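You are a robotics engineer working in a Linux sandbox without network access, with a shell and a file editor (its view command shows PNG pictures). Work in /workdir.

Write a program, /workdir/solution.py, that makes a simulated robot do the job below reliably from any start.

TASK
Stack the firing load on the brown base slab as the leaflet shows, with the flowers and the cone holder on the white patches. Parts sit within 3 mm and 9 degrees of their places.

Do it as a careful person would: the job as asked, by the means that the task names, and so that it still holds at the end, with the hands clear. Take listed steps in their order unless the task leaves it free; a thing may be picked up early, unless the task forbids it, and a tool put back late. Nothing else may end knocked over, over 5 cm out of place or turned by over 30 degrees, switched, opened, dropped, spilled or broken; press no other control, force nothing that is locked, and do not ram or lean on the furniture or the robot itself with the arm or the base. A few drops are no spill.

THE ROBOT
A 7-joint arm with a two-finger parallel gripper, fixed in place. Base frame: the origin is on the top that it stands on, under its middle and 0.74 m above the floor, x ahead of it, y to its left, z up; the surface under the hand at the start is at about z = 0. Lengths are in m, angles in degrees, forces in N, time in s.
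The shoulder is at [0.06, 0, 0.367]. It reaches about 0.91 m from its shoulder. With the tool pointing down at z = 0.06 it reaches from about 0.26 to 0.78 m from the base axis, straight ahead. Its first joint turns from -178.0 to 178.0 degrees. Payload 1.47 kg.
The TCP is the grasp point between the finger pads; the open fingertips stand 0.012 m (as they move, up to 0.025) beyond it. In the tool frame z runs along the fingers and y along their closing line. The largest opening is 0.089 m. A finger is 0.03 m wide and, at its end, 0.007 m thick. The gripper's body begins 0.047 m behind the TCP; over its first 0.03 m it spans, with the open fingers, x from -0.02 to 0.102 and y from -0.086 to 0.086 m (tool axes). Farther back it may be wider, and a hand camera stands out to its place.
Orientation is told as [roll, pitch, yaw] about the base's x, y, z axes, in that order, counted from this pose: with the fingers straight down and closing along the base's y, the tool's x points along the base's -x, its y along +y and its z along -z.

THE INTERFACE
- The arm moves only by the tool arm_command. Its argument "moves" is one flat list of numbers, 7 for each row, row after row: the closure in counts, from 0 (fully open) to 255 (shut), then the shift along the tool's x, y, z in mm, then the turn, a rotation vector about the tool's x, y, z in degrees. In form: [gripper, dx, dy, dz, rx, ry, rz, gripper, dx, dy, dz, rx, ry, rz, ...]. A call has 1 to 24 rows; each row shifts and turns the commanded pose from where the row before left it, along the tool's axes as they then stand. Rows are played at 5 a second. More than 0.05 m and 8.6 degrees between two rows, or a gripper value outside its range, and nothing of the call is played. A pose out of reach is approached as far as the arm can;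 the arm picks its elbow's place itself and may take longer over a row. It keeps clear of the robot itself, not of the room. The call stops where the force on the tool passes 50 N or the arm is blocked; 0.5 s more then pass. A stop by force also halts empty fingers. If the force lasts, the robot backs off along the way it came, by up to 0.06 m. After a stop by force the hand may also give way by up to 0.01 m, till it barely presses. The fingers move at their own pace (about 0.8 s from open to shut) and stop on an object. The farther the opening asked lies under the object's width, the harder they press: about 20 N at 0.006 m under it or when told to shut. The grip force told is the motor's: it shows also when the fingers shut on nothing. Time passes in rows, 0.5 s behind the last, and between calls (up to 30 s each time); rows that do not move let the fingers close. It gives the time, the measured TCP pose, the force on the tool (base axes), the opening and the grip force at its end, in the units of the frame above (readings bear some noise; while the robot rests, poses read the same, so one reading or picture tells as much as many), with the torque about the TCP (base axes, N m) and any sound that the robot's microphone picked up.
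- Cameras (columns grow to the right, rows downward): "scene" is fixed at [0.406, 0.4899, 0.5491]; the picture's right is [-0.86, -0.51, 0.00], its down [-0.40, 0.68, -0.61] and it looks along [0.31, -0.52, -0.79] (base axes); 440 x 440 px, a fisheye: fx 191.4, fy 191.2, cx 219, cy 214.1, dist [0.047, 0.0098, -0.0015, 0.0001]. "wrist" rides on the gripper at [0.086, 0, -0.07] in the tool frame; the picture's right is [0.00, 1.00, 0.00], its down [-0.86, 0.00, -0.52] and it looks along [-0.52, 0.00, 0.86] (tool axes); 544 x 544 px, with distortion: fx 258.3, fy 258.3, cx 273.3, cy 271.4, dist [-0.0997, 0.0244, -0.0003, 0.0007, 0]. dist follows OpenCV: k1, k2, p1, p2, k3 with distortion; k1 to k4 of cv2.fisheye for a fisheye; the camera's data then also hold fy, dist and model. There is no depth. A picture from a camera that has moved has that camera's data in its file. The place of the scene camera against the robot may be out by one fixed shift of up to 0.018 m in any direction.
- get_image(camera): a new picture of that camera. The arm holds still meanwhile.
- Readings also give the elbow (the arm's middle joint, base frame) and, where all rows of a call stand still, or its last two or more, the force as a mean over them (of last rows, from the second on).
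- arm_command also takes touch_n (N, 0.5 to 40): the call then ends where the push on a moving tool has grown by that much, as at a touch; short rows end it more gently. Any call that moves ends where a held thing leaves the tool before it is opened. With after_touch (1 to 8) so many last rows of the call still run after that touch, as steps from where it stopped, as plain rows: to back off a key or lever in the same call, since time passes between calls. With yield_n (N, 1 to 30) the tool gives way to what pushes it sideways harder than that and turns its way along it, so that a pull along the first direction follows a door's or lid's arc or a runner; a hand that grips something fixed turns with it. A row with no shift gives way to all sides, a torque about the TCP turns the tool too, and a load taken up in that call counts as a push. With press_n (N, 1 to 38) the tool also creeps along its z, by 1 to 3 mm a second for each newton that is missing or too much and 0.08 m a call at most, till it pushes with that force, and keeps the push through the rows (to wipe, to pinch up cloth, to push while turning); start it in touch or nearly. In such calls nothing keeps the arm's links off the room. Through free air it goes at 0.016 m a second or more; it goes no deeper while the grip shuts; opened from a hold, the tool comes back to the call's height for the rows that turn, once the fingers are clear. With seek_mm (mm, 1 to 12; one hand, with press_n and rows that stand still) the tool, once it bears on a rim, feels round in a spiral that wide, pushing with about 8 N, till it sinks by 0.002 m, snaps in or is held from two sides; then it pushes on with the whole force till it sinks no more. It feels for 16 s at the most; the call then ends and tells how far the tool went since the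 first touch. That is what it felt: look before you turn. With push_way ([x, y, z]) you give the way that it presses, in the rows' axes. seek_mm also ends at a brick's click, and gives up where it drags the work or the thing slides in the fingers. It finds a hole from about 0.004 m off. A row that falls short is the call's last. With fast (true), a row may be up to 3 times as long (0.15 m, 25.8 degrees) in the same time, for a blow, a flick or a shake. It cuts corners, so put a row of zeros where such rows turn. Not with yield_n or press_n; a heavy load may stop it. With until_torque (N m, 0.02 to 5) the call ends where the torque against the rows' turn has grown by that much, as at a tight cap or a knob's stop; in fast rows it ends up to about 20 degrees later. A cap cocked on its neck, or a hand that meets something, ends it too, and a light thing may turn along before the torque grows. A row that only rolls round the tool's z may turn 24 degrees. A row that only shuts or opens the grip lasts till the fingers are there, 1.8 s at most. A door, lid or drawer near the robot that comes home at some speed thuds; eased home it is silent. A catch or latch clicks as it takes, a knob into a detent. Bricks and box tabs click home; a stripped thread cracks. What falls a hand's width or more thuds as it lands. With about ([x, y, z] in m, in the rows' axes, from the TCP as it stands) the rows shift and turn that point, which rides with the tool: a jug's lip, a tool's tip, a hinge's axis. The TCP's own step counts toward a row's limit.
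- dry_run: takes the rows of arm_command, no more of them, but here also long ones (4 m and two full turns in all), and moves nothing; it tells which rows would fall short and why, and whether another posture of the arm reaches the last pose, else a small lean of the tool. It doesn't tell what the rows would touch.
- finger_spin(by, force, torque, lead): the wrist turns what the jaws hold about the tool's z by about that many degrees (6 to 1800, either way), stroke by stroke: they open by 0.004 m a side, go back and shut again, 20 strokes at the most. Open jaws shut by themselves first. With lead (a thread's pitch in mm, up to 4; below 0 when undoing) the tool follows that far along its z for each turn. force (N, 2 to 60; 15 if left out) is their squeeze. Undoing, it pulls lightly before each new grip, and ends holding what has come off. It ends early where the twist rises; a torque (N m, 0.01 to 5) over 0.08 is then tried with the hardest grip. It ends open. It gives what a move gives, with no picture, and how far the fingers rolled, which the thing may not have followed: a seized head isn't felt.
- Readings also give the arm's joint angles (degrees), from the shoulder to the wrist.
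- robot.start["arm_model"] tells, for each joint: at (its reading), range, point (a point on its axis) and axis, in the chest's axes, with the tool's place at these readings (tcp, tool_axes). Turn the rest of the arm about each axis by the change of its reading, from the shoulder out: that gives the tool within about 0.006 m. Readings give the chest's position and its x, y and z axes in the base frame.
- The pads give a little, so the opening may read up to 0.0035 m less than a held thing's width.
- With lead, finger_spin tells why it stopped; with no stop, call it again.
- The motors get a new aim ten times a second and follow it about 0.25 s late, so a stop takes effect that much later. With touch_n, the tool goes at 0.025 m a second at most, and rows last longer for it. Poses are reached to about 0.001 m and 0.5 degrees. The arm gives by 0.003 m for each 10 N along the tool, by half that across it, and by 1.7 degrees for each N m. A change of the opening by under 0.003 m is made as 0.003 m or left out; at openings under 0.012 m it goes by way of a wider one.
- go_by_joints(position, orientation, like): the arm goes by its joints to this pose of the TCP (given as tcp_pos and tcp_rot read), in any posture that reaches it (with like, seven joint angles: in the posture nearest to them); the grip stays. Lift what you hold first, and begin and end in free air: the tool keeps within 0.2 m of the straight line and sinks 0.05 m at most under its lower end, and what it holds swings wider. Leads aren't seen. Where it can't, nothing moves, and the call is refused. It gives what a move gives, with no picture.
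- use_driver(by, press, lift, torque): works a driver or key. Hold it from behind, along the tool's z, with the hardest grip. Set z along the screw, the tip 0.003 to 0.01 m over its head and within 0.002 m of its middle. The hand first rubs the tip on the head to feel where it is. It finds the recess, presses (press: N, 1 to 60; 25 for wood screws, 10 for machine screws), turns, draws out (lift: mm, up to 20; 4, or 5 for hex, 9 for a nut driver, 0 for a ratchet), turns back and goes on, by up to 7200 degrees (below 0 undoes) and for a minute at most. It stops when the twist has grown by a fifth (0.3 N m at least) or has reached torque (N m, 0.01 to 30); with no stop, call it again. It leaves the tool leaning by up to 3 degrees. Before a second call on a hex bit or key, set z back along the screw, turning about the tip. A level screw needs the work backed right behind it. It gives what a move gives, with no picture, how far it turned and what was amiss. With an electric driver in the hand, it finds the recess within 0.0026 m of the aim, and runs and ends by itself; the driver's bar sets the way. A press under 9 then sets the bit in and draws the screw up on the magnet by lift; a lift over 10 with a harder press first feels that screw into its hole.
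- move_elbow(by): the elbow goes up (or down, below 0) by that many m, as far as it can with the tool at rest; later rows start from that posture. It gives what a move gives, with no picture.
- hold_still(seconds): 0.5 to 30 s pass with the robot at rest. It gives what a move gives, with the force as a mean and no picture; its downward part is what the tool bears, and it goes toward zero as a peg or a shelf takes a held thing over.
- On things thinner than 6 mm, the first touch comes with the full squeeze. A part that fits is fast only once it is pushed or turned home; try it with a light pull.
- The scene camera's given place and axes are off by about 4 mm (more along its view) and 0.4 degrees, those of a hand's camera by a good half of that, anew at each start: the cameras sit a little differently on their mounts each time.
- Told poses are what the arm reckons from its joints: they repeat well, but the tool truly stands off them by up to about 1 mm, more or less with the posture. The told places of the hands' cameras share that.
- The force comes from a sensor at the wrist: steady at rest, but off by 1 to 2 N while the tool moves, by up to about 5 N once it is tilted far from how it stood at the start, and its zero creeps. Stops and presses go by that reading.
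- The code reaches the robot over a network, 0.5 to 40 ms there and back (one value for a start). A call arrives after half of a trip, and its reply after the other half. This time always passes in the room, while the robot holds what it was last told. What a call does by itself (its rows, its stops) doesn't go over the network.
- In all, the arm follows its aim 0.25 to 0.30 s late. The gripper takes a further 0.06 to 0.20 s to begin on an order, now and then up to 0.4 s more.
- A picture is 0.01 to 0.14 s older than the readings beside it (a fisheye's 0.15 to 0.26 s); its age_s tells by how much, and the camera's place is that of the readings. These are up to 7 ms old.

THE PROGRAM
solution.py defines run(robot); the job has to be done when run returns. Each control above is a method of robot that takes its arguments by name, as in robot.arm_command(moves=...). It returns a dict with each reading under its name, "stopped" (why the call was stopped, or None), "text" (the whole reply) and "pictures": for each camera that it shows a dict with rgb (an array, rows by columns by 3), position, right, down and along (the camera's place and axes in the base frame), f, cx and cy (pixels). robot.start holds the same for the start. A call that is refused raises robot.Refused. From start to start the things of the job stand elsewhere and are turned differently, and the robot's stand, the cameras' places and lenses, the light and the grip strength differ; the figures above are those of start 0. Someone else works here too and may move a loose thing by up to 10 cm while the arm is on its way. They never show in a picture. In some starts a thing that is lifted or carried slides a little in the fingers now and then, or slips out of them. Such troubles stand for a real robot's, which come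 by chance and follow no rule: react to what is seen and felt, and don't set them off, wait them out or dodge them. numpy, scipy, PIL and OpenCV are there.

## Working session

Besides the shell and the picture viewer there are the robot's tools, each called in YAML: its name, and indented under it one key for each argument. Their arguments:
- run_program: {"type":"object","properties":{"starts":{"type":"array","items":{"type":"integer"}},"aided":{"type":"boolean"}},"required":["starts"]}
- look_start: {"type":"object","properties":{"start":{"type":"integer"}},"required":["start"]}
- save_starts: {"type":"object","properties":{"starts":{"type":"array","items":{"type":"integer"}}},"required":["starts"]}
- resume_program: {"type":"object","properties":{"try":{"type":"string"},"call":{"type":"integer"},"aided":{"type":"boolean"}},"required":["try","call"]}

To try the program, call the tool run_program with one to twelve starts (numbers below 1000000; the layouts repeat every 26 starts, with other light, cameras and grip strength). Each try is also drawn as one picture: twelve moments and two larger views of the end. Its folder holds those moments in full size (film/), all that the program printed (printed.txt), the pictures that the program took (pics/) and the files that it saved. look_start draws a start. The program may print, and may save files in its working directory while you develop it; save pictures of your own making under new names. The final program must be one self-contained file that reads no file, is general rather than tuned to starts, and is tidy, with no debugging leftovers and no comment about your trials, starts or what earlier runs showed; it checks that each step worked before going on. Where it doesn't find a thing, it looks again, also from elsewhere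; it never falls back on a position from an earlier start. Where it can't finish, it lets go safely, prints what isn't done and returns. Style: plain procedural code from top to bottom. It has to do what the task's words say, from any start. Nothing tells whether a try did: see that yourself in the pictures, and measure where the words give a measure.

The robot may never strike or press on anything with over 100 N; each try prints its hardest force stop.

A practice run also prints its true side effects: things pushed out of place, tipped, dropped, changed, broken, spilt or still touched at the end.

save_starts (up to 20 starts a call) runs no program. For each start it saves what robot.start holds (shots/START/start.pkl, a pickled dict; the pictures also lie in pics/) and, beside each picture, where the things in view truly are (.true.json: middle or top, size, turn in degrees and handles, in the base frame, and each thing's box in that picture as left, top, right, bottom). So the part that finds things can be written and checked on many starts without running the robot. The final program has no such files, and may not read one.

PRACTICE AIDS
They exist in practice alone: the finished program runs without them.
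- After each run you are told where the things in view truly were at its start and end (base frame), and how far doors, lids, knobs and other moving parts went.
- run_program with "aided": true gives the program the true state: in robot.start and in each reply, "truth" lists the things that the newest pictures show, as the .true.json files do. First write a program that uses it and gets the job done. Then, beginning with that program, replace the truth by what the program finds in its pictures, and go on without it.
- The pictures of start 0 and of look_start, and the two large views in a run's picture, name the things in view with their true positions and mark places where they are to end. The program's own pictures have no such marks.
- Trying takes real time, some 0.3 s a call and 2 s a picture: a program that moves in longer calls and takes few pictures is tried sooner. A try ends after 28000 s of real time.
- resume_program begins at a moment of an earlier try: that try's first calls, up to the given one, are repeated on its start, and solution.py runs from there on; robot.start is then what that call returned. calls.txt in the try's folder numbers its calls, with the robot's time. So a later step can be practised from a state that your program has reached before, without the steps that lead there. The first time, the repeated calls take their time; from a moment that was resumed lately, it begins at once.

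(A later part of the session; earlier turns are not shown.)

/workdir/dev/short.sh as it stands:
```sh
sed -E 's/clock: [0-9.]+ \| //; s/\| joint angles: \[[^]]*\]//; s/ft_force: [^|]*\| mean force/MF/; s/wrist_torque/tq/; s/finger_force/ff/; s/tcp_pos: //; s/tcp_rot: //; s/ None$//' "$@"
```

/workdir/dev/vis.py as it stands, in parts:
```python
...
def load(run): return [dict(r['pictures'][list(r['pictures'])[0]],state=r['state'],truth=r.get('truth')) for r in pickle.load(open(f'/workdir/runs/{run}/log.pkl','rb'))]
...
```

resume_program:
  try: "runs/008_start0"
  call: 245
  aided: true

```text
start 0: the program ran to its end; ended at 531 s after 224 calls; force stops 0; side effects: none; picture: runs/009_start0/film.png
truly, at the start (base frame, m): kiln base slab middle [0.562, -0.016, 0.026], turned -43.0 degrees; tall kiln prop middle [0.482, -0.117, 0.056], turned -102.0 degrees; tall kiln prop middle [0.348, 0.187, 0.056], turned 81.0 degrees; tall kiln prop middle [0.295, 0.234, 0.056], turned -99.0 degrees; kiln shelf board middle [0.791, -0.1, 0.029], turned 135.0 degrees; short kiln prop middle [0.282, 0.081, 0.047], turned -109.0 degrees; short kiln prop middle [0.387, 0.404, 0.047], turned -93.0 degrees; short kiln prop middle [0.259, 0.141, 0.047], turned -28.0 degrees; kiln shelf board middle [0.674, -0.217, 0.029], turned 135.0 degrees; unfired rose middle [0.389, 0.227, 0.03], turned 135.0 degrees; unfired dahlia middle [0.308, 0.326, 0.028], turned 4.0 degrees; unfired peony middle [0.577, 0.199, 0.03], turned -107.0 degrees; cone holder middle [0.633, 0.096, 0.02], turned 135.0 degrees; green firing cone middle [0.408, 0.324, 0.041], turned 135.0 degrees; white firing cone middle [0.507, 0.225, 0.041], turned 135.0 degrees; blue firing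 cone middle [0.458, 0.274, 0.041], turned 135.0 degrees
truly, at the end (base frame, m): kiln base slab middle [0.562, -0.016, 0.026], turned -43.0 degrees; tall kiln prop middle [0.597, 0.02, 0.074], turned -102.0 degrees; tall kiln prop middle [0.478, -0.002, 0.074], turned -99.0 degrees; kiln shelf board middle [0.792, -0.1, 0.029], turned 135.0 degrees; short kiln prop middle [0.596, 0.02, 0.144], turned -20.0 degrees; short kiln prop middle [0.477, -0.002, 0.144], turned -92.0 degrees; short kiln prop middle [0.584, -0.1, 0.144], turned 59.0 degrees; kiln shelf board middle [0.563, -0.016, 0.105], turned -42.0 degrees; unfired dahlia middle [0.3, 0.252, 0.028], turned 4.0 degrees; unfired peony middle [0.617, -0.041, 0.127], turned -107.0 degrees; kiln ware board middle [0.555, 0.018, 0.012], turned 135.0 degrees; firing load leaflet middle [0.373, -0.206, 0.133], turned 135.0 degrees
_pos: [0.794, -0.0977, 0.2296] | tcp_rot: [0.0, 35.0, 134.9] | ft_force: [-1.8, 0.6, -4.3] | wrist_torque: [-0.12, -0.28, 0.07] | width: 0.024 | finger_force: 19.6 | joint angles: [-3.2, 43.9, -0.2, 79.5, -40.3, 36.0, 70.7] None
go [ 0.7945 -0.0987  0.071 ] clock: 520.7 | tcp_pos: [0.795, -0.0997, 0.0722] | tcp_rot: [0.1, 35.0, 134.9] | ft_force: [-1.9, 0.7, -4.2] | wrist_torque: [-0.13, -0.27, 0.06] | width: 0.024 | finger_force: 19.5 | joint angles: [-0.8, 61.9, -6.1, 73.9, -46.5, 24.7, 82.3] None
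  fine 3 [0.7 0.5 0.3]
still clock: 525.8 | tcp_pos: [0.7951, -0.0984, 0.0713] | tcp_rot: [0.1, 35.0, 134.9] | ft_force: [-1.3, 0.3, -4.5] | mean force: [-1.34, 0.3, -4.58] | wrist_torque: [-0.1, -0.21, 0.04] | width: 0.024 | finger_force: 20.2 | joint angles: [-0.6, 62.0, -6.1, 73.8, -46.5, 24.7, 82.4] None
snap 41
  TRUTH [('kiln shelf board', [0.792, -0.1, 0.041], 135.0, 3), ('kiln shelf board', [0.563, -0.016, 0.105], -42.0, 0)]
go [ 0.7945 -0.0987  0.048 ] clock: 527.4 | tcp_pos: [0.7954, -0.0983, 0.0585] | tcp_rot: [0.1, 35.0, 135.0] | ft_force: [-1.4, 0.9, -3.3] | wrist_torque: [-0.06, -0.29, 0.08] | width: 0.024 | finger_force: 19.5 | joint angles: [-0.3, 63.9, -6.8, 72.6, -46.4, 24.0, 82.9] | stopped in row 1: the force on the tool changed by as much as was asked; the commanded pose now lies on the row's line, as far along as the tool got stopped in row 1: the force on the tool changed by as much as was asked; the commanded pose now lies on the row's line, as far along as the tool got
grip 146.0 clock: 528.5 | tcp_pos: [0.7953, -0.0984, 0.0584] | tcp_rot: [0.1, 35.0, 134.9] | ft_force: [-1.8, 0.2, -0.7] | mean force: [-1.87, 0.47, -1.25] | wrist_torque: [-0.1, -0.25, 0.09] | width: 0.0376 | finger_force: 0.0 | joint angles: [-0.3, 63.9, -6.8, 72.6, -46.4, 24.0, 82.9] None
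go [ 0.7953 -0.0984  0.1184] clock: 529.6 | tcp_pos: [0.794, -0.0988, 0.1177] | tcp_rot: [-0.1, 35.2, 134.9] | ft_force: [-2.0, 0.5, -0.9] | wrist_torque: [-0.14, -0.26, 0.06] | width: 0.0376 | finger_force: 0.2 | joint angles: [-0.9, 55.7, -5.3, 77.6, -44.8, 26.6, 79.4] None
still clock: 530.7 | tcp_pos: [0.7941, -0.0984, 0.1182] | tcp_rot: [-0.1, 35.2, 134.9] | ft_force: [-1.8, 0.1, -0.8] | mean force: [-1.75, 0.32, -0.8] | wrist_torque: [-0.09, -0.26, 0.08] | width: 0.0376 | finger_force: 0.1 | joint angles: [-0.8, 55.7, -5.3, 77.6, -44.8, 26.6, 79.4] None
snap 42
  TRUTH [('kiln shelf board', [0.792, -0.1, 0.029], 135.0, 0), ('kiln shelf board', [0.563, -0.016, 0.105], -42.0, 0)]
```

```bash
cd /workdir; ls runs; sh dev/short.sh runs/009*/printed.txt | grep -E '^=====|TRUTH|DZ|^still|refus|out of reach' | sed -E 's/^still \[[^|]*\|[^|]*\|//; s/kiln |firing |unfired //g; s/.(short prop|shelf board)., //g' | cut -c1-200 | paste -sd' ' | sed 's/=====/\n/g; s/ MF/\n MF/g; s/tq: [^|]*|//g'
```

```text
003_start1
004_start0
005_start0
005_start10
006_start0
007_start0
008_start0
009_start0

 shelf 
 MF: [-0.58, 0.23, -0.18] |  width: 0.0384 | ff: 0.0    TRUTH [([0.791, -0.1, 0.029], 135.0, 0), ([0.674, -0.217, 0.029], 135.0, 0)]   DZ [-0.6  0.5  0.5] 
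 MF: [-0.72, 0.19, 0.2] |  width: 0.024 | ff: 20.0    TRUTH [([0.791, -0.1, 0.029], 135.0, 0), ([0.675, -0.217, 0.029], 135.0, 0)] 
 MF: [-0.31, -0.13, -4.07] |  width: 0.024 | ff: 19.5    TRUTH [([0.791, -0.1, 0.029], 135.0, 0), ([0.674, -0.217, 0.057], 135.0, 0)] 
 MF: [-0.36, 0.35, -4.07] |  width: 0.024 | ff: 19.3    TRUTH [([0.791, -0.1, 0.029], 135.0, 0), ([0.563, -0.016, 0.13], -43.0, 0)]   DZ [ 0.2 -0.1  0.4] 
 MF: [-0.29, 0.12, -2.94] |  width: 0.024 | ff: 19.4    TRUTH [([0.791, -0.1, 0.029], 135.0, 0), ([0.563, -0.016, 0.105], -42.0, 0)] 
 MF: [-0.2, 0.05, -0.36] |  width: 0.0376 | ff: 0.0    TRUTH [([0.791, -0.1, 0.029], 135.0, 0), ([0.563, -0.016, 0.105], -42.0, 0)] 
 dahlia 
 MF: [-0.36, 0.04, -0.49] |  width: 0.0656 | ff: 0.2    TRUTH [('dahlia', [0.3, 0.252, 0.028], 4.0, 0)]   DZ [0.7 0.6 0.7] 
 MF: [0.17, 0.16, -0.26] |  width: 0.0325 | ff: 0.2    TRUTH [('dahlia', [0.3, 0.252, 0.028], 4.0, 0)] 
 MF: [-0.7, 0.24, -0.55] |  width: 0.0325 | ff: 0.0    TRUTH [('dahlia', [0.3, 0.252, 0.028], 4.0, 0)] 
 MF: [-0.55, 0.42, -0.47] |  width: 0.0325 | ff: 0.0    TRUTH [('dahlia', [0.3, 0.252, 0.028], 4.0, 0)]   DZ [-0.5  0.2 -1.5] 
 MF: [-0.23, 0.32, 0.0] |  width: 0.0325 | ff: 0.1    TRUTH [('dahlia', [0.3, 0.252, 0.028], 4.0, 0)] 
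 MF: [-0.32, 0.38, -0.25] |  width: 0.0656 | ff: 0.1    TRUTH [('dahlia', [0.3, 0.252, 0.028], 4.0, 0)] 
 peony 
 MF: [0.17, 0.46, -0.17] |  width: 0.0656 | ff: 0.0    TRUTH [('peony', [0.577, 0.199, 0.03], -107.0, 0)]   DZ [-0.1 -0.1 -0.2] 
 MF: [-0.12, 0.31, 0.06] |  width: 0.0432 | ff: 19.8    TRUTH [('peony', [0.579, 0.196, 0.03], -107.0, 0)] 
 MF: [-0.22, 0.4, -1.08] |  width: 0.0432 | ff: 20.1    TRUTH [('peony', [0.579, 0.196, 0.06], -107.0, 0)] 
 MF: [-0.29, 0.36, -1.12] |  width: 0.0432 | ff: 19.8    TRUTH [('peony', [0.617, -0.04, 0.15], -107.0, 0)]   DZ [ 1.2  0.4 -0.1] 
 MF: [0.05, 0.4, -0.12] |  width: 0.0432 | ff: 20.0    TRUTH [('peony', [0.617, -0.041, 0.127], -107.0, 0)] 
 MF: [0.02, 0.34, -0.37] |  width: 0.0639 | ff: 0.0    TRUTH [('peony', [0.618, -0.041, 0.127], -107.0, 0)] 
 short 
 MF: [0.09, 0.58, -0.47] |  width: 0.0399 | ff: 0.1    TRUTH [([0.282, 0.081, 0.047], -109.0, 0), ([0.387, 0.404, 0.047], -93.0, 0), ([0.259, 0.141, 0.047], -28.0, 0)]   DZ [-0.4  0.5 -0.1] 
 MF: [-0.11, 0.62, -0.6] |  width: 0.0248 | ff: 19.7    TRUTH [([0.282, 0.081, 0.047], -109.0, 0), ([0.387, 0.404, 0.047], -93.0, 0), ([0.259, 0.141, 0.047], -28.0, 0)] 
 MF: [-0.28, 0.43, -1.09] |  width: 0.0248 | ff: 19.9    TRUTH [([0.282, 0.082, 0.076], -110.0, 0), ([0.387, 0.404, 0.047], -93.0, 0), ([0.259, 0.141, 0.047], -28.0, 0)] 
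 MF: [-0.51, 0.3, -0.88] |  width: 0.0248 | ff: 19.6    TRUTH [([0.596, 0.019, 0.165], -19.0, 0), ([0.387, 0.404, 0.047], -93.0, 0), ([0.259, 0.141, 0.047], -28.0, 0)]   DZ [ 0.9 -0.1  1. ] 
 MF: [0.93, 0.88, -0.38] |  width: 0.0248 | ff: 19.3    TRUTH [([0.596, 0.019, 0.144], -20.0, 0), ([0.387, 0.404, 0.047], -93.0, 0), ([0.259, 0.141, 0.047], -28.0, 0)] 
 MF: [-0.16, 0.21, -0.7] |  width: 0.0396 | ff: 0.0    TRUTH [([0.596, 0.02, 0.144], -20.0, 0), ([0.387, 0.404, 0.047], -93.0, 0), ([0.259, 0.141, 0.047], -28.0, 0)] 
 short 
 MF: [-0.4, 0.3, -0.92] |  width: 0.0449 | ff: 0.0    TRUTH [([0.596, 0.02, 0.144], -20.0, 0), ([0.387, 0.404, 0.047], -93.0, 0), ([0.259, 0.141, 0.047], -28.0, 0)]   DZ [-0.5  1.   0.2] 
 MF: [-0.2, 0.15, -0.53] |  width: 0.0245 | ff: 19.0    TRUTH [([0.596, 0.02, 0.144], -20.0, 0), ([0.387, 0.404, 0.047], -93.0, 0), ([0.259, 0.141, 0.047], -28.0, 0)] 
 MF: [-0.36, -0.06, -1.2] |  width: 0.0245 | ff: 19.7    TRUTH [([0.596, 0.02, 0.144], -20.0, 0), ([0.387, 0.404, 0.047], -93.0, 0), ([0.26, 0.141, 0.056], -31.0, 1)] 
 MF: [-0.24, 0.35, -1.13] |  width: 0.0245 | ff: 19.7    TRUTH [([0.596, 0.02, 0.144], -20.0, 0), ([0.387, 0.404, 0.047], -93.0, 0), ([0.583, -0.101, 0.145], 59.0, 1)]   DZ [ 0.3  0.3 21. ] 
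 MF: [-0.34, 0.8, -0.67] |  width: 0.024 | ff: 19.6    TRUTH [([0.596, 0.02, 0.144], -20.0, 0), ([0.387, 0.404, 0.047], -93.0, 0), ([0.583, -0.1, 0.144], 59.0, 1)] 
 MF: [0.05, -0.33, -0.91] |  width: 0.0452 | ff: 0.1    TRUTH [([0.596, 0.02, 0.144], -20.0, 0), ([0.387, 0.404, 0.047], -93.0, 0), ([0.584, -0.1, 0.144], 59.0, 0)] 
 short 
 MF: [-0.33, 0.14, -0.57] |  width: 0.0452 | ff: 0.2    TRUTH [([0.596, 0.02, 0.144], -20.0, 0), ([0.387, 0.404, 0.047], -93.0, 0), ([0.584, -0.1, 0.144], 59.0, 0)]   DZ [-0.4  0.3  0.1] 
 MF: [-0.26, 0.04, -0.48] |  width: 0.0245 | ff: 19.5    TRUTH [([0.596, 0.02, 0.144], -20.0, 0), ([0.387, 0.402, 0.047], -92.0, 0), ([0.584, -0.1, 0.144], 59.0, 0)] 
 MF: [-0.21, 0.25, -1.44] |  width: 0.0245 | ff: 19.3    TRUTH [([0.596, 0.02, 0.144], -20.0, 0), ([0.387, 0.403, 0.076], -92.0, 0), ([0.584, -0.1, 0.144], 59.0, 0)] 
 MF: [-0.09, 0.17, -1.3] |  width: 0.0245 | ff: 19.8    TRUTH [([0.596, 0.02, 0.144], -20.0, 0), ([0.477, -0.004, 0.166], -92.0, 0), ([0.584, -0.1, 0.144], 59.0, 0)]   DZ [0.4 0.4 0.1] 
 MF: [1.23, 0.61, -0.11] |  width: 0.0245 | ff: 19.5    TRUTH [([0.597, 0.02, 0.144], -20.0, 0), ([0.477, -0.003, 0.144], -92.0, 0), ([0.584, -0.1, 0.144], 59.0, 0)] 
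 MF: [-0.25, 0.34, -1.31] |  width: 0.0452 | ff: 0.1    TRUTH [([0.596, 0.02, 0.144], -20.0, 0), ([0.477, -0.002, 0.144], -92.0, 0), ([0.584, -0.1, 0.144], 59.0, 0)] 
 MF: [-1.94, 0.49, -0.55] |  width: 0.0384 | ff: 0.0    TRUTH [([0.791, -0.1, 0.029], 135.0, 0), ([0.563, -0.016, 0.105], -42.0, 0)]   DZ [ 0.  -0.   0.8] 
 MF: [-2.11, 0.28, -0.45] |  width: 0.0384 | ff: 0.0    TRUTH [([0.791, -0.1, 0.029], 135.0, 0), ([0.563, -0.016, 0.105], -42.0, 0)] 
 MF: [-2.13, 0.0, 2.34] |  width: 0.024 | ff: 19.9    TRUTH [([0.791, -0.1, 0.029], 135.0, 0), ([0.563, -0.016, 0.105], -42.0, 0)] 
 MF: [-2.13, 0.66, -4.25] |  width: 0.024 | ff: 19.8    TRUTH [([0.791, -0.1, 0.056], 135.0, 0), ([0.563, -0.016, 0.105], -42.0, 0)] 
 MF: [-1.2, 0.7, -4.22] |  width: 0.024 | ff: 19.9    TRUTH [([0.592, -0.1, 0.199], 135.0, 3), ([0.563, -0.016, 0.105], -42.0, 0)] 
 MF: [-1.34, 0.3, -4.58] |  width: 0.024 | ff: 20.2    TRUTH [([0.792, -0.1, 0.041], 135.0, 3), ([0.563, -0.016, 0.105], -42.0, 0)] 
 MF: [-1.75, 0.32, -0.8] |  width: 0.0376 | ff: 0.1    TRUTH [([0.792, -0.1, 0.029], 135.0, 0), ([0.563, -0.016, 0.105], -42.0, 0)]
```

```bash
cd /workdir; ls; ls dev runs shots | head -100; cat dev/kin.py; cat dev/lib.py
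```

```text
dev
pics
runs
shots
solution.py
start0
dev:
__pycache__
kin.py
lib.py
mont.py
short.sh
vis.py

runs:
003_start1
004_start0
005_start0
005_start10
006_start0
007_start0
008_start0
009_start0

shots:
0
1
10
11
12
14
15
16
17
18
19
2
20
21
22
23
24
25
3
4
5
6
7
8
9
import numpy as np
from scipy.spatial.transform import Rotation as Rot
R0=np.diag([-1.,1,-1])
OFF=np.array([[0.06,0,0.367],[0,0,0],[0,0,0.293],[0.0525,0,0],[-0.0775,0,0.3425],[0,0,0],[-0.076,0,0.097]])
LIM=np.radians([[-175.0, 175.0], [-116.0, 118.0], [-175.0, 175.0], [-3.0, 181.0], [-175.0, 175.0], [-95.0, 178.0], [-175.0, 175.0]])
def rz(a):
    a=np.asarray(a,float);c,s=np.cos(a),np.sin(a);o,z=np.ones_like(a),np.zeros_like(a)
    return np.stack([c,-s,z,s,c,z,z,z,o],-1).reshape(a.shape+(3,3))
def ry(a):
    a=np.asarray(a,float);c,s=np.cos(a),np.sin(a);o,z=np.ones_like(a),np.zeros_like(a)
    return np.stack([c,z,s,z,o,z,-s,z,c],-1).reshape(a.shape+(3,3))
def rx(a):
    a=np.asarray(a,float);c,s=np.cos(a),np.sin(a);o,z=np.ones_like(a),np.zeros_like(a)
    return np.stack([o,z,z,z,c,-s,z,s,c],-1).reshape(a.shape+(3,3))
def fk(q):
    q=np.atleast_2d(q);n=len(q);p=np.zeros((n,3));R=np.tile(np.eye(3),(n,1,1));P=[];A=[]
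    for i in range(7):
        p=p+R@OFF[i];P.append(p);A.append(R[:,:,1 if i%2 else 2])
        R=R@(ry if i%2 else rz)(q[:,i])
    return p+0.15*R[:,:,2],R@np.diag([-1.,-1,1]),np.stack(P,1),np.stack(A,1)
def ik(p,R,q=None,it=60):
    p=np.atleast_2d(p);R=R.reshape(-1,3,3);n=len(p)
    if q is None:
        az=np.arctan2(p[:,1],p[:,0]-0.06);yaw=np.arctan2(-R[:,0,1],R[:,1,1])
        q=np.tile([0,0.6,0,1.4,0,1.1,0.],(n,1));q[:,0]=az;q[:,6]=(az-yaw)%(2*np.pi)-np.pi
    q=np.array(q,float).reshape(n,7)
    for k in range(it):
        t,Rc,P,A=fk(q)
        e=np.hstack([p-t,0.3*Rot.from_matrix(R@Rc.transpose(0,2,1)).as_rotvec()])
        J=np.concatenate([np.cross(A,t[:,None]-P),0.3*A],2).transpose(0,2,1)
        Ji=J.transpose(0,2,1)@np.linalg.inv(J@J.transpose(0,2,1)+(1e-3 if k<it-15 else 1e-4)*np.eye(6))
        g=np.zeros((n,7));g[:,2]=-0.3*q[:,2]*(k<it-15)
        d=(Ji@(e-(J@g[...,None])[...,0])[...,None])[...,0]+g
        d/=np.maximum(1,np.abs(d).max(1,keepdims=True)/0.3)
        q=q+d;q[:,3]=np.maximum(q[:,3],np.radians(25))
        q[:,:6]=np.clip(q[:,:6],LIM[:6,0],LIM[:6,1])
    t,Rc,P,A=fk(q)
    q[:,6]=(q[:,6]+np.pi)%(2*np.pi)-np.pi
    err=np.linalg.norm(p-t,axis=1)+0.3*np.linalg.norm(Rot.from_matrix(R@Rc.transpose(0,2,1)).as_rotvec(),axis=1)
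    return q,err
def Rt(yaw,pitch=0,roll=0):
    "pitch>0: fingers lean the way the camera looks"
    return rz(np.radians(yaw))@ry(-np.radians(pitch))@rx(np.radians(roll))@R0
import os, pickle, time
from kin import *
def pose(r): return np.array(r['tcp_pos'],float), Rot.from_euler('xyz',r['tcp_rot'],degrees=True).as_matrix()@R0
def rows(p0,Ra,p1,Rb,g,step=0.045,astep=8):
    rv=Rot.from_matrix(Ra.T@Rb).as_rotvec()
    n=max(1,int(np.ceil(max(np.linalg.norm(p1-p0)/step,np.degrees(np.linalg.norm(rv))/astep))))
    out=[];R=Ra
    for i in range(n):
        out.append([g,*(R.T@(p1-p0)/n*1000),*np.degrees(rv/n)])
        R=R@Rot.from_rotvec(rv/n).as_matrix()
    return out
class Dev:
    def __init__(s,robot):
        s.robot=robot;s.r=robot.start;s.log=[];s.g=0
        s.truth=robot.start.get('truth')
        if s.truth:
            b=[t for t in s.truth if 'shelf' in t['name']]
            if len(b)==2:
                s.yaw=b[0]['yaw'];a=np.radians(s.yaw);s.u=np.array([np.cos(a),np.sin(a),0]);s.v=np.array([-s.u[1],s.u[0],0])
                s.o=(np.array(b[0]['centre'])+b[1]['centre'])/2*[1,1,0]+0.25*s.u
    def M(s,x,y,z): return s.o+x*s.u+y*s.v+[0,0,z]
    def say(s,tag):
        print(tag,' | '.join(l for l in s.r['text'].split('\n') if not l.startswith(('chest','elbow','joints allow'))),s.r['stopped'])
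    def go(s,p,R=None,g=None,step=0.045,**kw):
        if g is not None: s.g=g
        p0,Ra=pose(s.r); R=Ra if R is None else R
        rr=rows(p0,Ra,np.array(p,float),R,s.g,step)
        for i in range(0,len(rr),24):
            s.r=s.robot.arm_command(moves=[float(x) for r in rr[i:i+24] for x in r],**kw)
        s.say(f'go {np.round(p,4)}')
    def rel(s,d,**kw): s.go(pose(s.r)[0]+d,**kw)
    def grip(s,g):
        s.g=g;s.r=s.robot.arm_command(moves=[g,0,0,0,0,0,0]);s.say(f'grip {g}')
    def still(s,t=0.5):
        s.r=s.robot.hold_still(seconds=t);s.say('still')
    def goj(s,p,R):
        q,e=ik(np.array(p,float),R)
        try:
            s.r=s.robot.go_by_joints(position=[float(x) for x in p],orientation=[float(x) for x in Rot.from_matrix(R@R0).as_euler('xyz',degrees=True)],like=[float(x) for x in np.degrees(q[0])])
            s.say(f'goj {np.round(p,4)} {np.round(np.degrees(q[0]))} {e[0]:.4f}')
        except s.robot.Refused as ex: print('refused',ex,np.round(np.degrees(q[0])),e)
    def snap(s,cam='wrist'):
        r=s.robot.get_image(camera=cam); r['state']={k:v for k,v in s.r.items() if k not in('pictures','truth')}; s.log.append(r); s.truth=r.get('truth'); print('snap',len(s.log)-1); return r
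    def find(s,name): return [t for t in s.truth if name in t['name']]
    def save(s): pickle.dump(s.log,open('log.pkl','wb'))
def counts(w): return float(np.clip(round(255*(1-w/0.089)),0,255))
def tip(w): return 0.012+np.sqrt(0.055**2-(0.035465-(0.0889-w)/2)**2)-0.042039
def _fine(s,p,R=None,tol=0.0005):
    R=pose(s.r)[1] if R is None else R
    s.go(p,R)
    for k in range(4):
        p0,Ra=pose(s.r)
        if np.linalg.norm(p0-p)<tol: break
        rv=Rot.from_matrix(Ra.T@R).as_rotvec()
        s.r=s.robot.arm_command(moves=[s.g,*map(float,0.7e3*Ra.T@(p-p0)),*map(float,0.5*np.degrees(rv))])
    print('  fine',k,np.round((pose(s.r)[0]-p)*1e3,1))
Dev.fine=_fine
def _show(s,name):
    s.still(); s.snap(); print('  TRUTH',[(t['name'],t['centre'],t['yaw'],t['tilt']) for t in s.find(name)])
Dev.show=_show
```

```bash
cd /workdir; cat dev/vis.py; cat dev/mont.py; cat dev/short.sh; cat solution.py; cat /tmp/t2.py
```

```text
import numpy as np,cv2,pickle
from scipy.spatial.transform import Rotation as Rot
from mont import mont
def load(run): return [dict(r['pictures'][list(r['pictures'])[0]],state=r['state'],truth=r.get('truth')) for r in pickle.load(open(f'/workdir/runs/{run}/log.pkl','rb'))]
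def project(pic,X):
    c=(np.asarray(X)-pic['position'])@np.array([pic['right'],pic['down'],pic['along']]).T
    d=pic['dist']
    if pic['model']=='fisheye':
        r=np.hypot(c[...,0],c[...,1])+1e-12;t=np.arctan2(r,c[...,2]);t2=t*t
        s=t*(1+t2*(d[0]+t2*(d[1]+t2*(d[2]+t2*d[3]))))/r;x,y=c[...,0]*s,c[...,1]*s
    else:
        z=np.maximum(c[...,2],1e-4);x,y=c[...,0]/z,c[...,1]/z;r2=x*x+y*y;k=1+r2*(d[0]+r2*(d[1]+r2*d[4]))
        x,y=x*k+2*d[2]*x*y+d[3]*(r2+2*x*x),y*k+d[2]*(r2+2*y*y)+2*d[3]*x*y
    return np.stack([pic['cx']+pic['f']*x,pic['cy']+pic['fy']*y],-1)
def ortho(pic,o,u,v,w,h,res):
    a,b=np.meshgrid(np.arange(-w/2,w/2+1e-9,res),np.arange(h/2,-h/2-1e-9,-res))
    uv=project(pic,np.asarray(o)+a[...,None]*u+b[...,None]*v).astype(np.float32)
    return cv2.remap(pic['rgb'],uv[...,0],uv[...,1],cv2.INTER_CUBIC)
def crop(pic,X,r=70,s=4):
    c=project(pic,np.array(X)); M=np.array([[s,0,s*(r-c[0])],[0,s,s*(r-c[1])]])
    return cv2.warpAffine(pic['rgb'],M,(2*r*s,2*r*s),flags=cv2.INTER_CUBIC)[...,::-1]
def ax(yaw):
    a=np.radians(yaw);return np.array([np.cos(a),np.sin(a),0]),np.array([-np.sin(a),np.cos(a),0])
from scipy.optimize import least_squares
from scipy.ndimage import gaussian_filter1d
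def rz(a):
    c,s=np.cos(a),np.sin(a);return np.array([[c,-s,0],[s,c,0],[0,0,1.]])
def corrected(pic,d):
    A=np.array([pic['right'],pic['down'],pic['along']]).T
    B=A@Rot.from_rotvec(d[3:6]).as_matrix()
    if len(d)>6: pic=dict(pic,f=pic['f']*(1+d[6]),fy=pic['fy']*(1+d[6]),cx=pic['cx']+d[7]*258,cy=pic['cy']+d[8]*258,dist=pic['dist']+np.array([d[9],0,0,0,0]))
    return dict(pic,position=pic['position']+A@d[:3],right=B[:,0],down=B[:,1],along=B[:,2])
def circle(c,r,n=32):
    a=np.arange(n)*2*np.pi/n;o=np.stack([np.cos(a),np.sin(a),0*a],1)
    return np.array(c)+r*o,np.stack([-o[:,1],o[:,0],0*a],1),o
def poly(V,z,ns,skip=0.15):
    P=[];T=[];O=[];V=np.array(V,float)
    for i in range(len(V)):
        a,b=V[i],V[(i+1)%len(V)];n=ns[i%len(ns)]
        if n==0: continue
        t=(b-a)/np.linalg.norm(b-a)
        for s in np.linspace(skip,1-skip,n) if n>1 else [0.5]:
            P.append([*(a+s*(b-a)),z]);T.append([*t,0]);O.append([t[1],-t[0],0])
    return np.array(P),np.array(T),np.array(O)
def rect(c,w,h,z,ns,skip=0.15): return poly([[c[0]-w/2,c[1]-h/2],[c[0]+w/2,c[1]-h/2],[c[0]+w/2,c[1]+h/2],[c[0]-w/2,c[1]+h/2]],z,ns,skip)
def edges(pic,P,T,O,W,reach):
    uv=project(pic,P);t=project(pic,P+1e-4*T)-uv;t/=np.linalg.norm(t,axis=1,keepdims=True)
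    n=np.stack([t[:,1],-t[:,0]],1);n*=np.sign(((project(pic,P+1e-4*O)-uv)*n).sum(1))[:,None]
    s=np.arange(-reach-3,reach+3.01,0.5)
    img=pic['rgb'].astype(np.float32);prof=0
    for k in (-1,0,1):
        g=(uv[:,None]+s[None,:,None]*n[:,None]+k*t[:,None]).astype(np.float32)
        prof=prof+cv2.remap(img,g[...,0],g[...,1],cv2.INTER_LINEAR,borderMode=cv2.BORDER_REPLICATE)/3
    d=-gaussian_filter1d((prof*W[:,None]).sum(2),1.6,axis=1,order=1)
    i=d[:,6:-6].argmax(1)+6;r=np.arange(len(P));a,b,c=d[r,i-1],d[r,i],d[r,i+1]
    off=s[i]+0.25*(a-c)/np.minimum(a-2*b+c,-1e-6)
    ok=(b>=a)&(b>=c)&(b>2)&(uv>4).all(1)&(uv<540).all(1)
    return uv+off[:,None]*n,n,ok,b
def stack(parts):
    return [np.vstack(x) for x in zip(*[(p,t,o,np.tile(w,(len(p),1))) for (p,t,o),w in parts])]
import sys,cv2,numpy as np,os
def mont(files,out,cols=3,size=544,labels=None):
    ims=[]
    for i,f in enumerate(files):
        im=cv2.imread(f) if isinstance(f,str) else f
        if size: im=cv2.resize(im,(size,size*im.shape[0]//im.shape[1]),interpolation=cv2.INTER_CUBIC if size>im.shape[1] else cv2.INTER_AREA)
        im=im.copy()
        lab=labels[i] if labels else (os.path.basename(f)[:12] if isinstance(f,str) else str(i))
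        cv2.putText(im,lab,(5,20),0,0.6,(0,255,255),2); ims.append(im)
    H=max(i.shape[0] for i in ims);W=max(i.shape[1] for i in ims)
    ims=[cv2.copyMakeBorder(i,0,H-i.shape[0],0,W-i.shape[1],0) for i in ims]
    while len(ims)%cols: ims.append(ims[0]*0)
    cv2.imwrite(out,np.vstack([np.hstack(ims[i:i+cols]) for i in range(0,len(ims),cols)]))
if __name__=='__main__':
    mont(sys.argv[4:],sys.argv[1],int(sys.argv[2]),int(sys.argv[3]))
sed -E 's/clock: [0-9.]+ \| //; s/\| joint angles: \[[^]]*\]//; s/ft_force: [^|]*\| mean force/MF/; s/wrist_torque/tq/; s/finger_force/ff/; s/tcp_pos: //; s/tcp_rot: //; s/ None$//' "$@"
import sys; sys.path.insert(0,'/workdir/dev')
from lib import *
def run(robot):
    d=Dev(robot); Z=np.array([0,0,1.])
    sy=-42.75; S=lambda x,y_,z:np.array([0.5625,-0.0154,0])+rz(np.radians(sy))@[x,y_,z]
    def move(name,a,ya,b,yb,w,wo,pitch=0,hov=0.2,dx=0,pre=0.022):
        print('=====',name)
        Ra,Rb=Rt(ya,pitch),Rt(yb,pitch)
        a=np.array(a)-tip(w)*Ra[:,2]; b=np.array(b)-tip(w)*Rb[:,2]
        d.goj([a[0],a[1],hov+0.05],Ra)
        d.fine(a+0.06*Z,Ra,0.001); d.grip(counts(wo)); d.show(name)
        d.go(a,Ra,touch_n=6); print('  DZ',np.round((pose(d.r)[0]-a)*1e3,1)); d.fine(a,Ra)
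        d.grip(counts(max(w-0.008,0))); d.show(name)
        d.go(a+0.03*Z,Ra,step=0.01); d.show(name)
        d.go([a[0],a[1],hov+0.05],Ra)
        d.goj([b[0],b[1],hov+0.05],Rb)
        d.fine(b+pre*Z+[dx,0,0],Rb); d.show(name)
        d.go(b-0.004*Z+[dx,0,0],Rb,touch_n=5,step=0.003); print('  DZ',np.round((pose(d.r)[0]-b)*1e3,1)); d.show(name)
        d.grip(counts(wo)); d.rel(0.07*Z); d.show(name); d.go([b[0],b[1],hov+0.05],Rb)
    B=lambda c,x,y_,z:np.array([c[0],c[1],0])+rz(np.radians(135))@[x,y_,z]
    move('shelf',B([0.6745,-0.2164],0,-0.003,0.022),135,S(0,-0.003+0.001,0.098),sy,0.024,0.038,pre=0.026)
    move('dahlia',[0.308,0.326,0.0145],180,S(-0.054,0.019,0.1115),180,0.040,0.066)
    move('peony',[0.577,0.199,0.0145],225,S(0.054,0.019,0.1115),225,0.038,0.064)
    move('short',[0.282,0.081,0.04],135,S(0,0.05,0.137),225,0.025,0.04)
    move('short',[0.259,0.141,0.04],135,S(0.072,-0.048,0.137),225,0.025,0.045)
    move('short',[0.387,0.404,0.04],225,S(-0.072,-0.048,0.137),225,0.025,0.045)
    # far board, steep grip: lift, look, put back
    t=35;Ra=Rt(135,-t)
    c=B([0.7913,-0.0997],0,-0.003,0.022)
    a=c+0.015*Ra[:,0]*np.sign(Ra[2,0])-tip(0.024)*Ra[:,2]+0.0035*np.array([-.707,.707,0])*-1
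    d.goj(a+0.15*Z,Ra); d.grip(counts(0.038)); d.fine(a+0.03*Z,Ra); d.show('shelf')
    d.go(a,Ra,touch_n=6); print('  DZ',np.round((pose(d.r)[0]-a)*1e3,1)); d.show('shelf')
    d.grip(255); d.show('shelf'); d.go(a+0.03*Z,Ra,step=0.01); d.show('shelf')
    d.rel(0.15*Z); d.rel([-0.2,0,0]); d.show('shelf'); d.rel([0.2,0,0]); d.fine(a+0.02*Z,Ra); d.show('shelf')
    d.go(a-0.003*Z,Ra,touch_n=5); d.grip(counts(0.038)); d.rel(0.06*Z); d.show('shelf')
    d.save()
import sys;sys.path.insert(0,'/workdir/dev')
from vis import *
np.set_printoptions(precision=2,suppress=True,linewidth=200)
MASK=np.array([1]*6+[int(c) for c in sys.argv[1]]);P=load('006_start0')
B=np.array([0,0,1.]);RB=np.array([1,0,-1.]);L=np.array([1,1,1.])/3
def slab(g):
    z=g[0]
    return stack([(rect(g[1:3],g[3],g[4],z,[14,5]),B),(circle([g[5],g[6],z],g[7]),B),(rect([0,0],g[8],g[9],z,[10,8]),RB)])
def board(g):
    pass
    z=g[0]
    return stack([(circle([g[1],g[2],z],g[3]),B),(circle([-g[1],g[2],z],g[3]),B),(rect([0,0],g[4],g[5],z,[10,8]),RB)]+
      [(circle([x,y,z],g[6],12),-L) for x,y in [(0,g[7]),(g[8],g[9]),(-g[8],g[9])]]+[(rect([0,y],g[10],g[11],z,[5,2],0.3),-L) for y in g[12:14]])
def holder(g):
    pass
    z=g[0];a=g[1]
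    return stack([(rect([0,0],g[2],g[3],z,[10,3],0.25),RB)]+[(poly([[x-a/2,g[5]-a/12**.5],[x+a/2,g[5]-a/12**.5],[x,g[5]+a/3**.5]],z,[4],0.25),-np.array([1,0,0.])) for x in (-g[4],0,g[4])])
objs=[(slab,[0.562,-0.016,np.radians(-43)],np.array([30,0,-42,94,33,55,28,21,190,140])/1e3,list(range(1,12))),
(board,[0.674,-0.217,np.radians(135)],np.array([33,54,17,21,180,134,6.3,48,72,-48,39,23,19.5,-27])/1e3,[24,25,26]),
(holder,[0.633,0.096,np.radians(135)],np.array([27,19,86,26,29,-2])/1e3,[12,13,14,15])]
x0=np.r_[np.zeros(10),np.concatenate([np.r_[o[1],o[2]] for o in objs])]
def parts(x):
    k=10
    for f,p,g,ids in objs:
        Pm,T,O,W=f(x[k+3:k+3+len(g)]);R=rz(x[k+2]);yield ids,Pm@R.T+[x[k],x[k+1],0],T@R.T,O@R.T,W,x[k:k+3+len(g)];k+=3+len(g)
x=x0
for reach in (9,6,3,2,2):
    obs=[[edges(corrected(P[i],x[:10]*MASK),Pw,T,O,W,reach) for i in ids] for ids,Pw,T,O,W,_ in parts(x)]
    def res(x,split=False):
        out=[(((project(corrected(P[i],x[:10]*MASK),Pw)-e)*n).sum(1))[ok] for (ids,Pw,*_),ob in zip(parts(x),obs) for i,(e,n,ok,b) in zip(ids,ob)]
        return out if split else np.r_[np.concatenate(out),x[6:10]*(1-MASK[6:])]
    x=least_squares(res,x,loss='cauchy',f_scale=reach/6,x_scale=1e-3).x
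print('delta',x[:3]*1e3,np.degrees(x[3:6]),x[6]*100,x[7:9]*258,x[9]*100,np.sqrt(np.mean(np.minimum(res(x)**2,0.5))));print([round(float(np.median(abs(r))),2) for r in res(x,True)])
for *_,g in parts(x): print(g[:2]*1e3,np.degrees(g[2]),g[3:]*1e3)
np.save('/tmp/delta0.npy',x[:10]*MASK)
# per-view pose
for (ids,Pw,T,O,W,g),ob in zip(parts(x),obs):
  for i,(e,n,ok,b) in zip(ids,ob):
    c=np.r_[g[:2],0]
    r=least_squares(lambda y:((project(corrected(P[i],x[:10]*MASK),(Pw-c)@rz(y[3]).T+c+y[:3])-e)*n).sum(1)[ok],np.zeros(4),loss='cauchy',f_scale=0.3,x_scale=1e-3)
    print(i,r.x[:3]*1e3,np.degrees(r.x[3]).round(2),np.median(abs(r.fun)).round(2))
```

View /workdir/start0/pics/000_wrist.png

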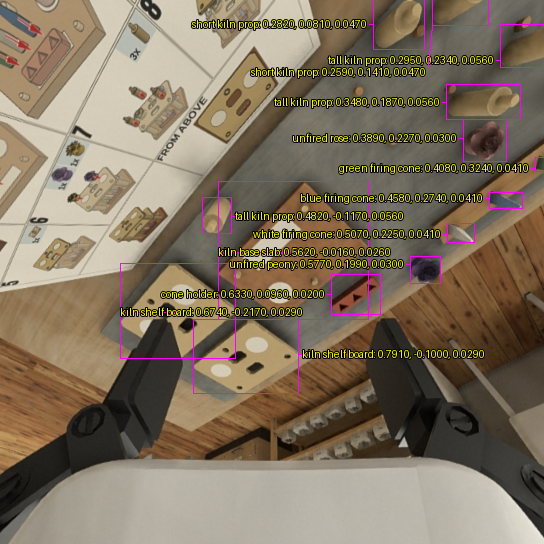

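```bash
cd /workdir; ls shots/0 shots/0/pics; cat shots/0/pics/*wrist*.true.json | head -c 5000; ls runs/005_start0 runs/005_start0/pics; python -c "
import pickle
s=pickle.load(open('shots/0/start.pkl','rb'))
print(s.keys()); print(s['text'][:1500])"
```

```text
shots/0:
pics
start.pkl

shots/0/pics:
000_scene.json
000_scene.png
000_scene.true.json
000_wrist.json
000_wrist.png
000_wrist.true.json
{"time_s": 0.0, "things": [{"name": "kiln base slab", "centre": [0.562, -0.016, 0.026], "size": [0.19, 0.14, 0.027], "yaw": -43.0, "tilt": 0, "foot_top_z": [0.012, 0.039], "box": [218, 181, 368, 319]}, {"name": "tall kiln prop", "centre": [0.482, -0.117, 0.056], "size": [0.025, 0.025, 0.088], "yaw": -102.0, "tilt": 0, "foot_top_z": [0.012, 0.1], "box": [202, 197, 231, 233]}, {"name": "tall kiln prop", "centre": [0.348, 0.187, 0.056], "size": [0.025, 0.025, 0.088], "yaw": 81.0, "tilt": 0, "foot_top_z": [0.012, 0.1], "box": [446, 84, 520, 119]}, {"name": "tall kiln prop", "centre": [0.295, 0.234, 0.056], "size": [0.025, 0.025, 0.088], "yaw": -99.0, "tilt": 0, "foot_top_z": [0.012, 0.1], "box": [500, 24, 552, 67]}, {"name": "kiln shelf board", "centre": [0.791, -0.1, 0.029], "size": [0.18, 0.134, 0.009], "yaw": 135.0, "tilt": 0, "foot_top_z": [0.024, 0.033], "box": [193, 319, 298, 393]}, {"name": "short kiln prop", "centre": [0.282, 0.081, 0.047], "size": [0.025, 0.025, 0.07], "yaw": -109.0, "tilt": 0, "foot_top_z": [0.012, 0.082], "box": [373, -1, 424, 49]}, {"name": "short kiln prop", "centre": [0.387, 0.404, 0.047], "size": [0.025, 0.025, 0.07], "yaw": -93.0, "tilt": 0, "foot_top_z": [0.012, 0.082]}, {"name": "short kiln prop", "centre": [0.259, 0.141, 0.047], "size": [0.025, 0.025, 0.07], "yaw": -28.0, "tilt": 0, "foot_top_z": [0.012, 0.082], "box": [432, -5, 488, 25]}, {"name":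 "kiln shelf board", "centre": [0.674, -0.217, 0.029], "size": [0.18, 0.134, 0.009], "yaw": 135.0, "tilt": 0, "foot_top_z": [0.024, 0.033], "box": [120, 263, 235, 358]}, {"name": "unfired rose", "centre": [0.389, 0.227, 0.03], "size": [0.041, 0.045, 0.036], "yaw": 135.0, "tilt": 0, "foot_top_z": [0.012, 0.048], "box": [463, 119, 506, 161]}, {"name": "unfired dahlia", "centre": [0.308, 0.326, 0.028], "size": [0.048, 0.05, 0.031], "yaw": 4.0, "tilt": 0, "foot_top_z": [0.012, 0.043]}, {"name": "unfired peony", "centre": [0.577, 0.199, 0.03], "size": [0.045, 0.044, 0.036], "yaw": -107.0, "tilt": 0, "foot_top_z": [0.012, 0.048], "box": [410, 256, 440, 283]}, {"name": "cone holder", "centre": [0.633, 0.096, 0.02], "size": [0.086, 0.026, 0.015], "yaw": 135.0, "tilt": 0, "foot_top_z": [0.012, 0.027], "box": [331, 274, 380, 314]}, {"name": "green firing cone", "centre": [0.408, 0.324, 0.041], "size": [0.016, 0.014, 0.058], "yaw": 135.0, "tilt": 0, "foot_top_z": [0.012, 0.07], "box": [535, 157, 551, 171]}, {"name": "white firing cone", "centre": [0.507, 0.225, 0.041], "size": [0.016, 0.014, 0.058], "yaw": 135.0, "tilt": 0, "foot_top_z": [0.012, 0.07], "box": [447, 223, 474, 242]}, {"name": "blue firing cone", "centre": [0.458, 0.274, 0.041], "size": [0.016, 0.014, 0.058], "yaw": 135.0, "tilt": 0, "foot_top_z": [0.012, 0.07], "box": [489, 192, 522, 208]}]}runs/005_start0:
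calls.txt
film
film.png
log.pkl
pics
printed.txt
solution.py

runs/005_start0/pics:
000_scene.json
000_scene.png
000_wrist.json
000_wrist.png
004_wrist.json
004_wrist.png
006_wrist.json
006_wrist.png
008_wrist.json
008_wrist.png
010_wrist.json
010_wrist.png
013_wrist.json
013_wrist.png
015_wrist.json
015_wrist.png
017_wrist.json
017_wrist.png
019_wrist.json
019_wrist.png
dict_keys(['stopped', 'text', 'clock', 'tcp_pos', 'tcp_rot', 'ft_force', 'wrist_torque', 'width', 'finger_force', 'joint angles', 'elbow', 'chest position', 'chest axes', 'pictures', 'arm_model'])
clock: 0.0
tcp_pos: [0.4603, -0.0446, 0.3023]
tcp_rot: [-0.1, 0.1, 0.0]
ft_force: [0.0, 0.0, 0.0]
wrist_torque: [0.0, 0.0, 0.0]
width: 0.0887
finger_force: 0.1
joint angles: [-93.1, -50.6, 70.4, 129.1, 47.9, 78.5, 135.2]
elbow: [0.1209, 0.2119, 0.566]
chest position: [0.0001, 0.0001, 0.367]
chest axes: [[1.0, 0.0002, 0.0], [-0.0002, 1.0, 0.0], [0.0, 0.0, 1.0]]
```

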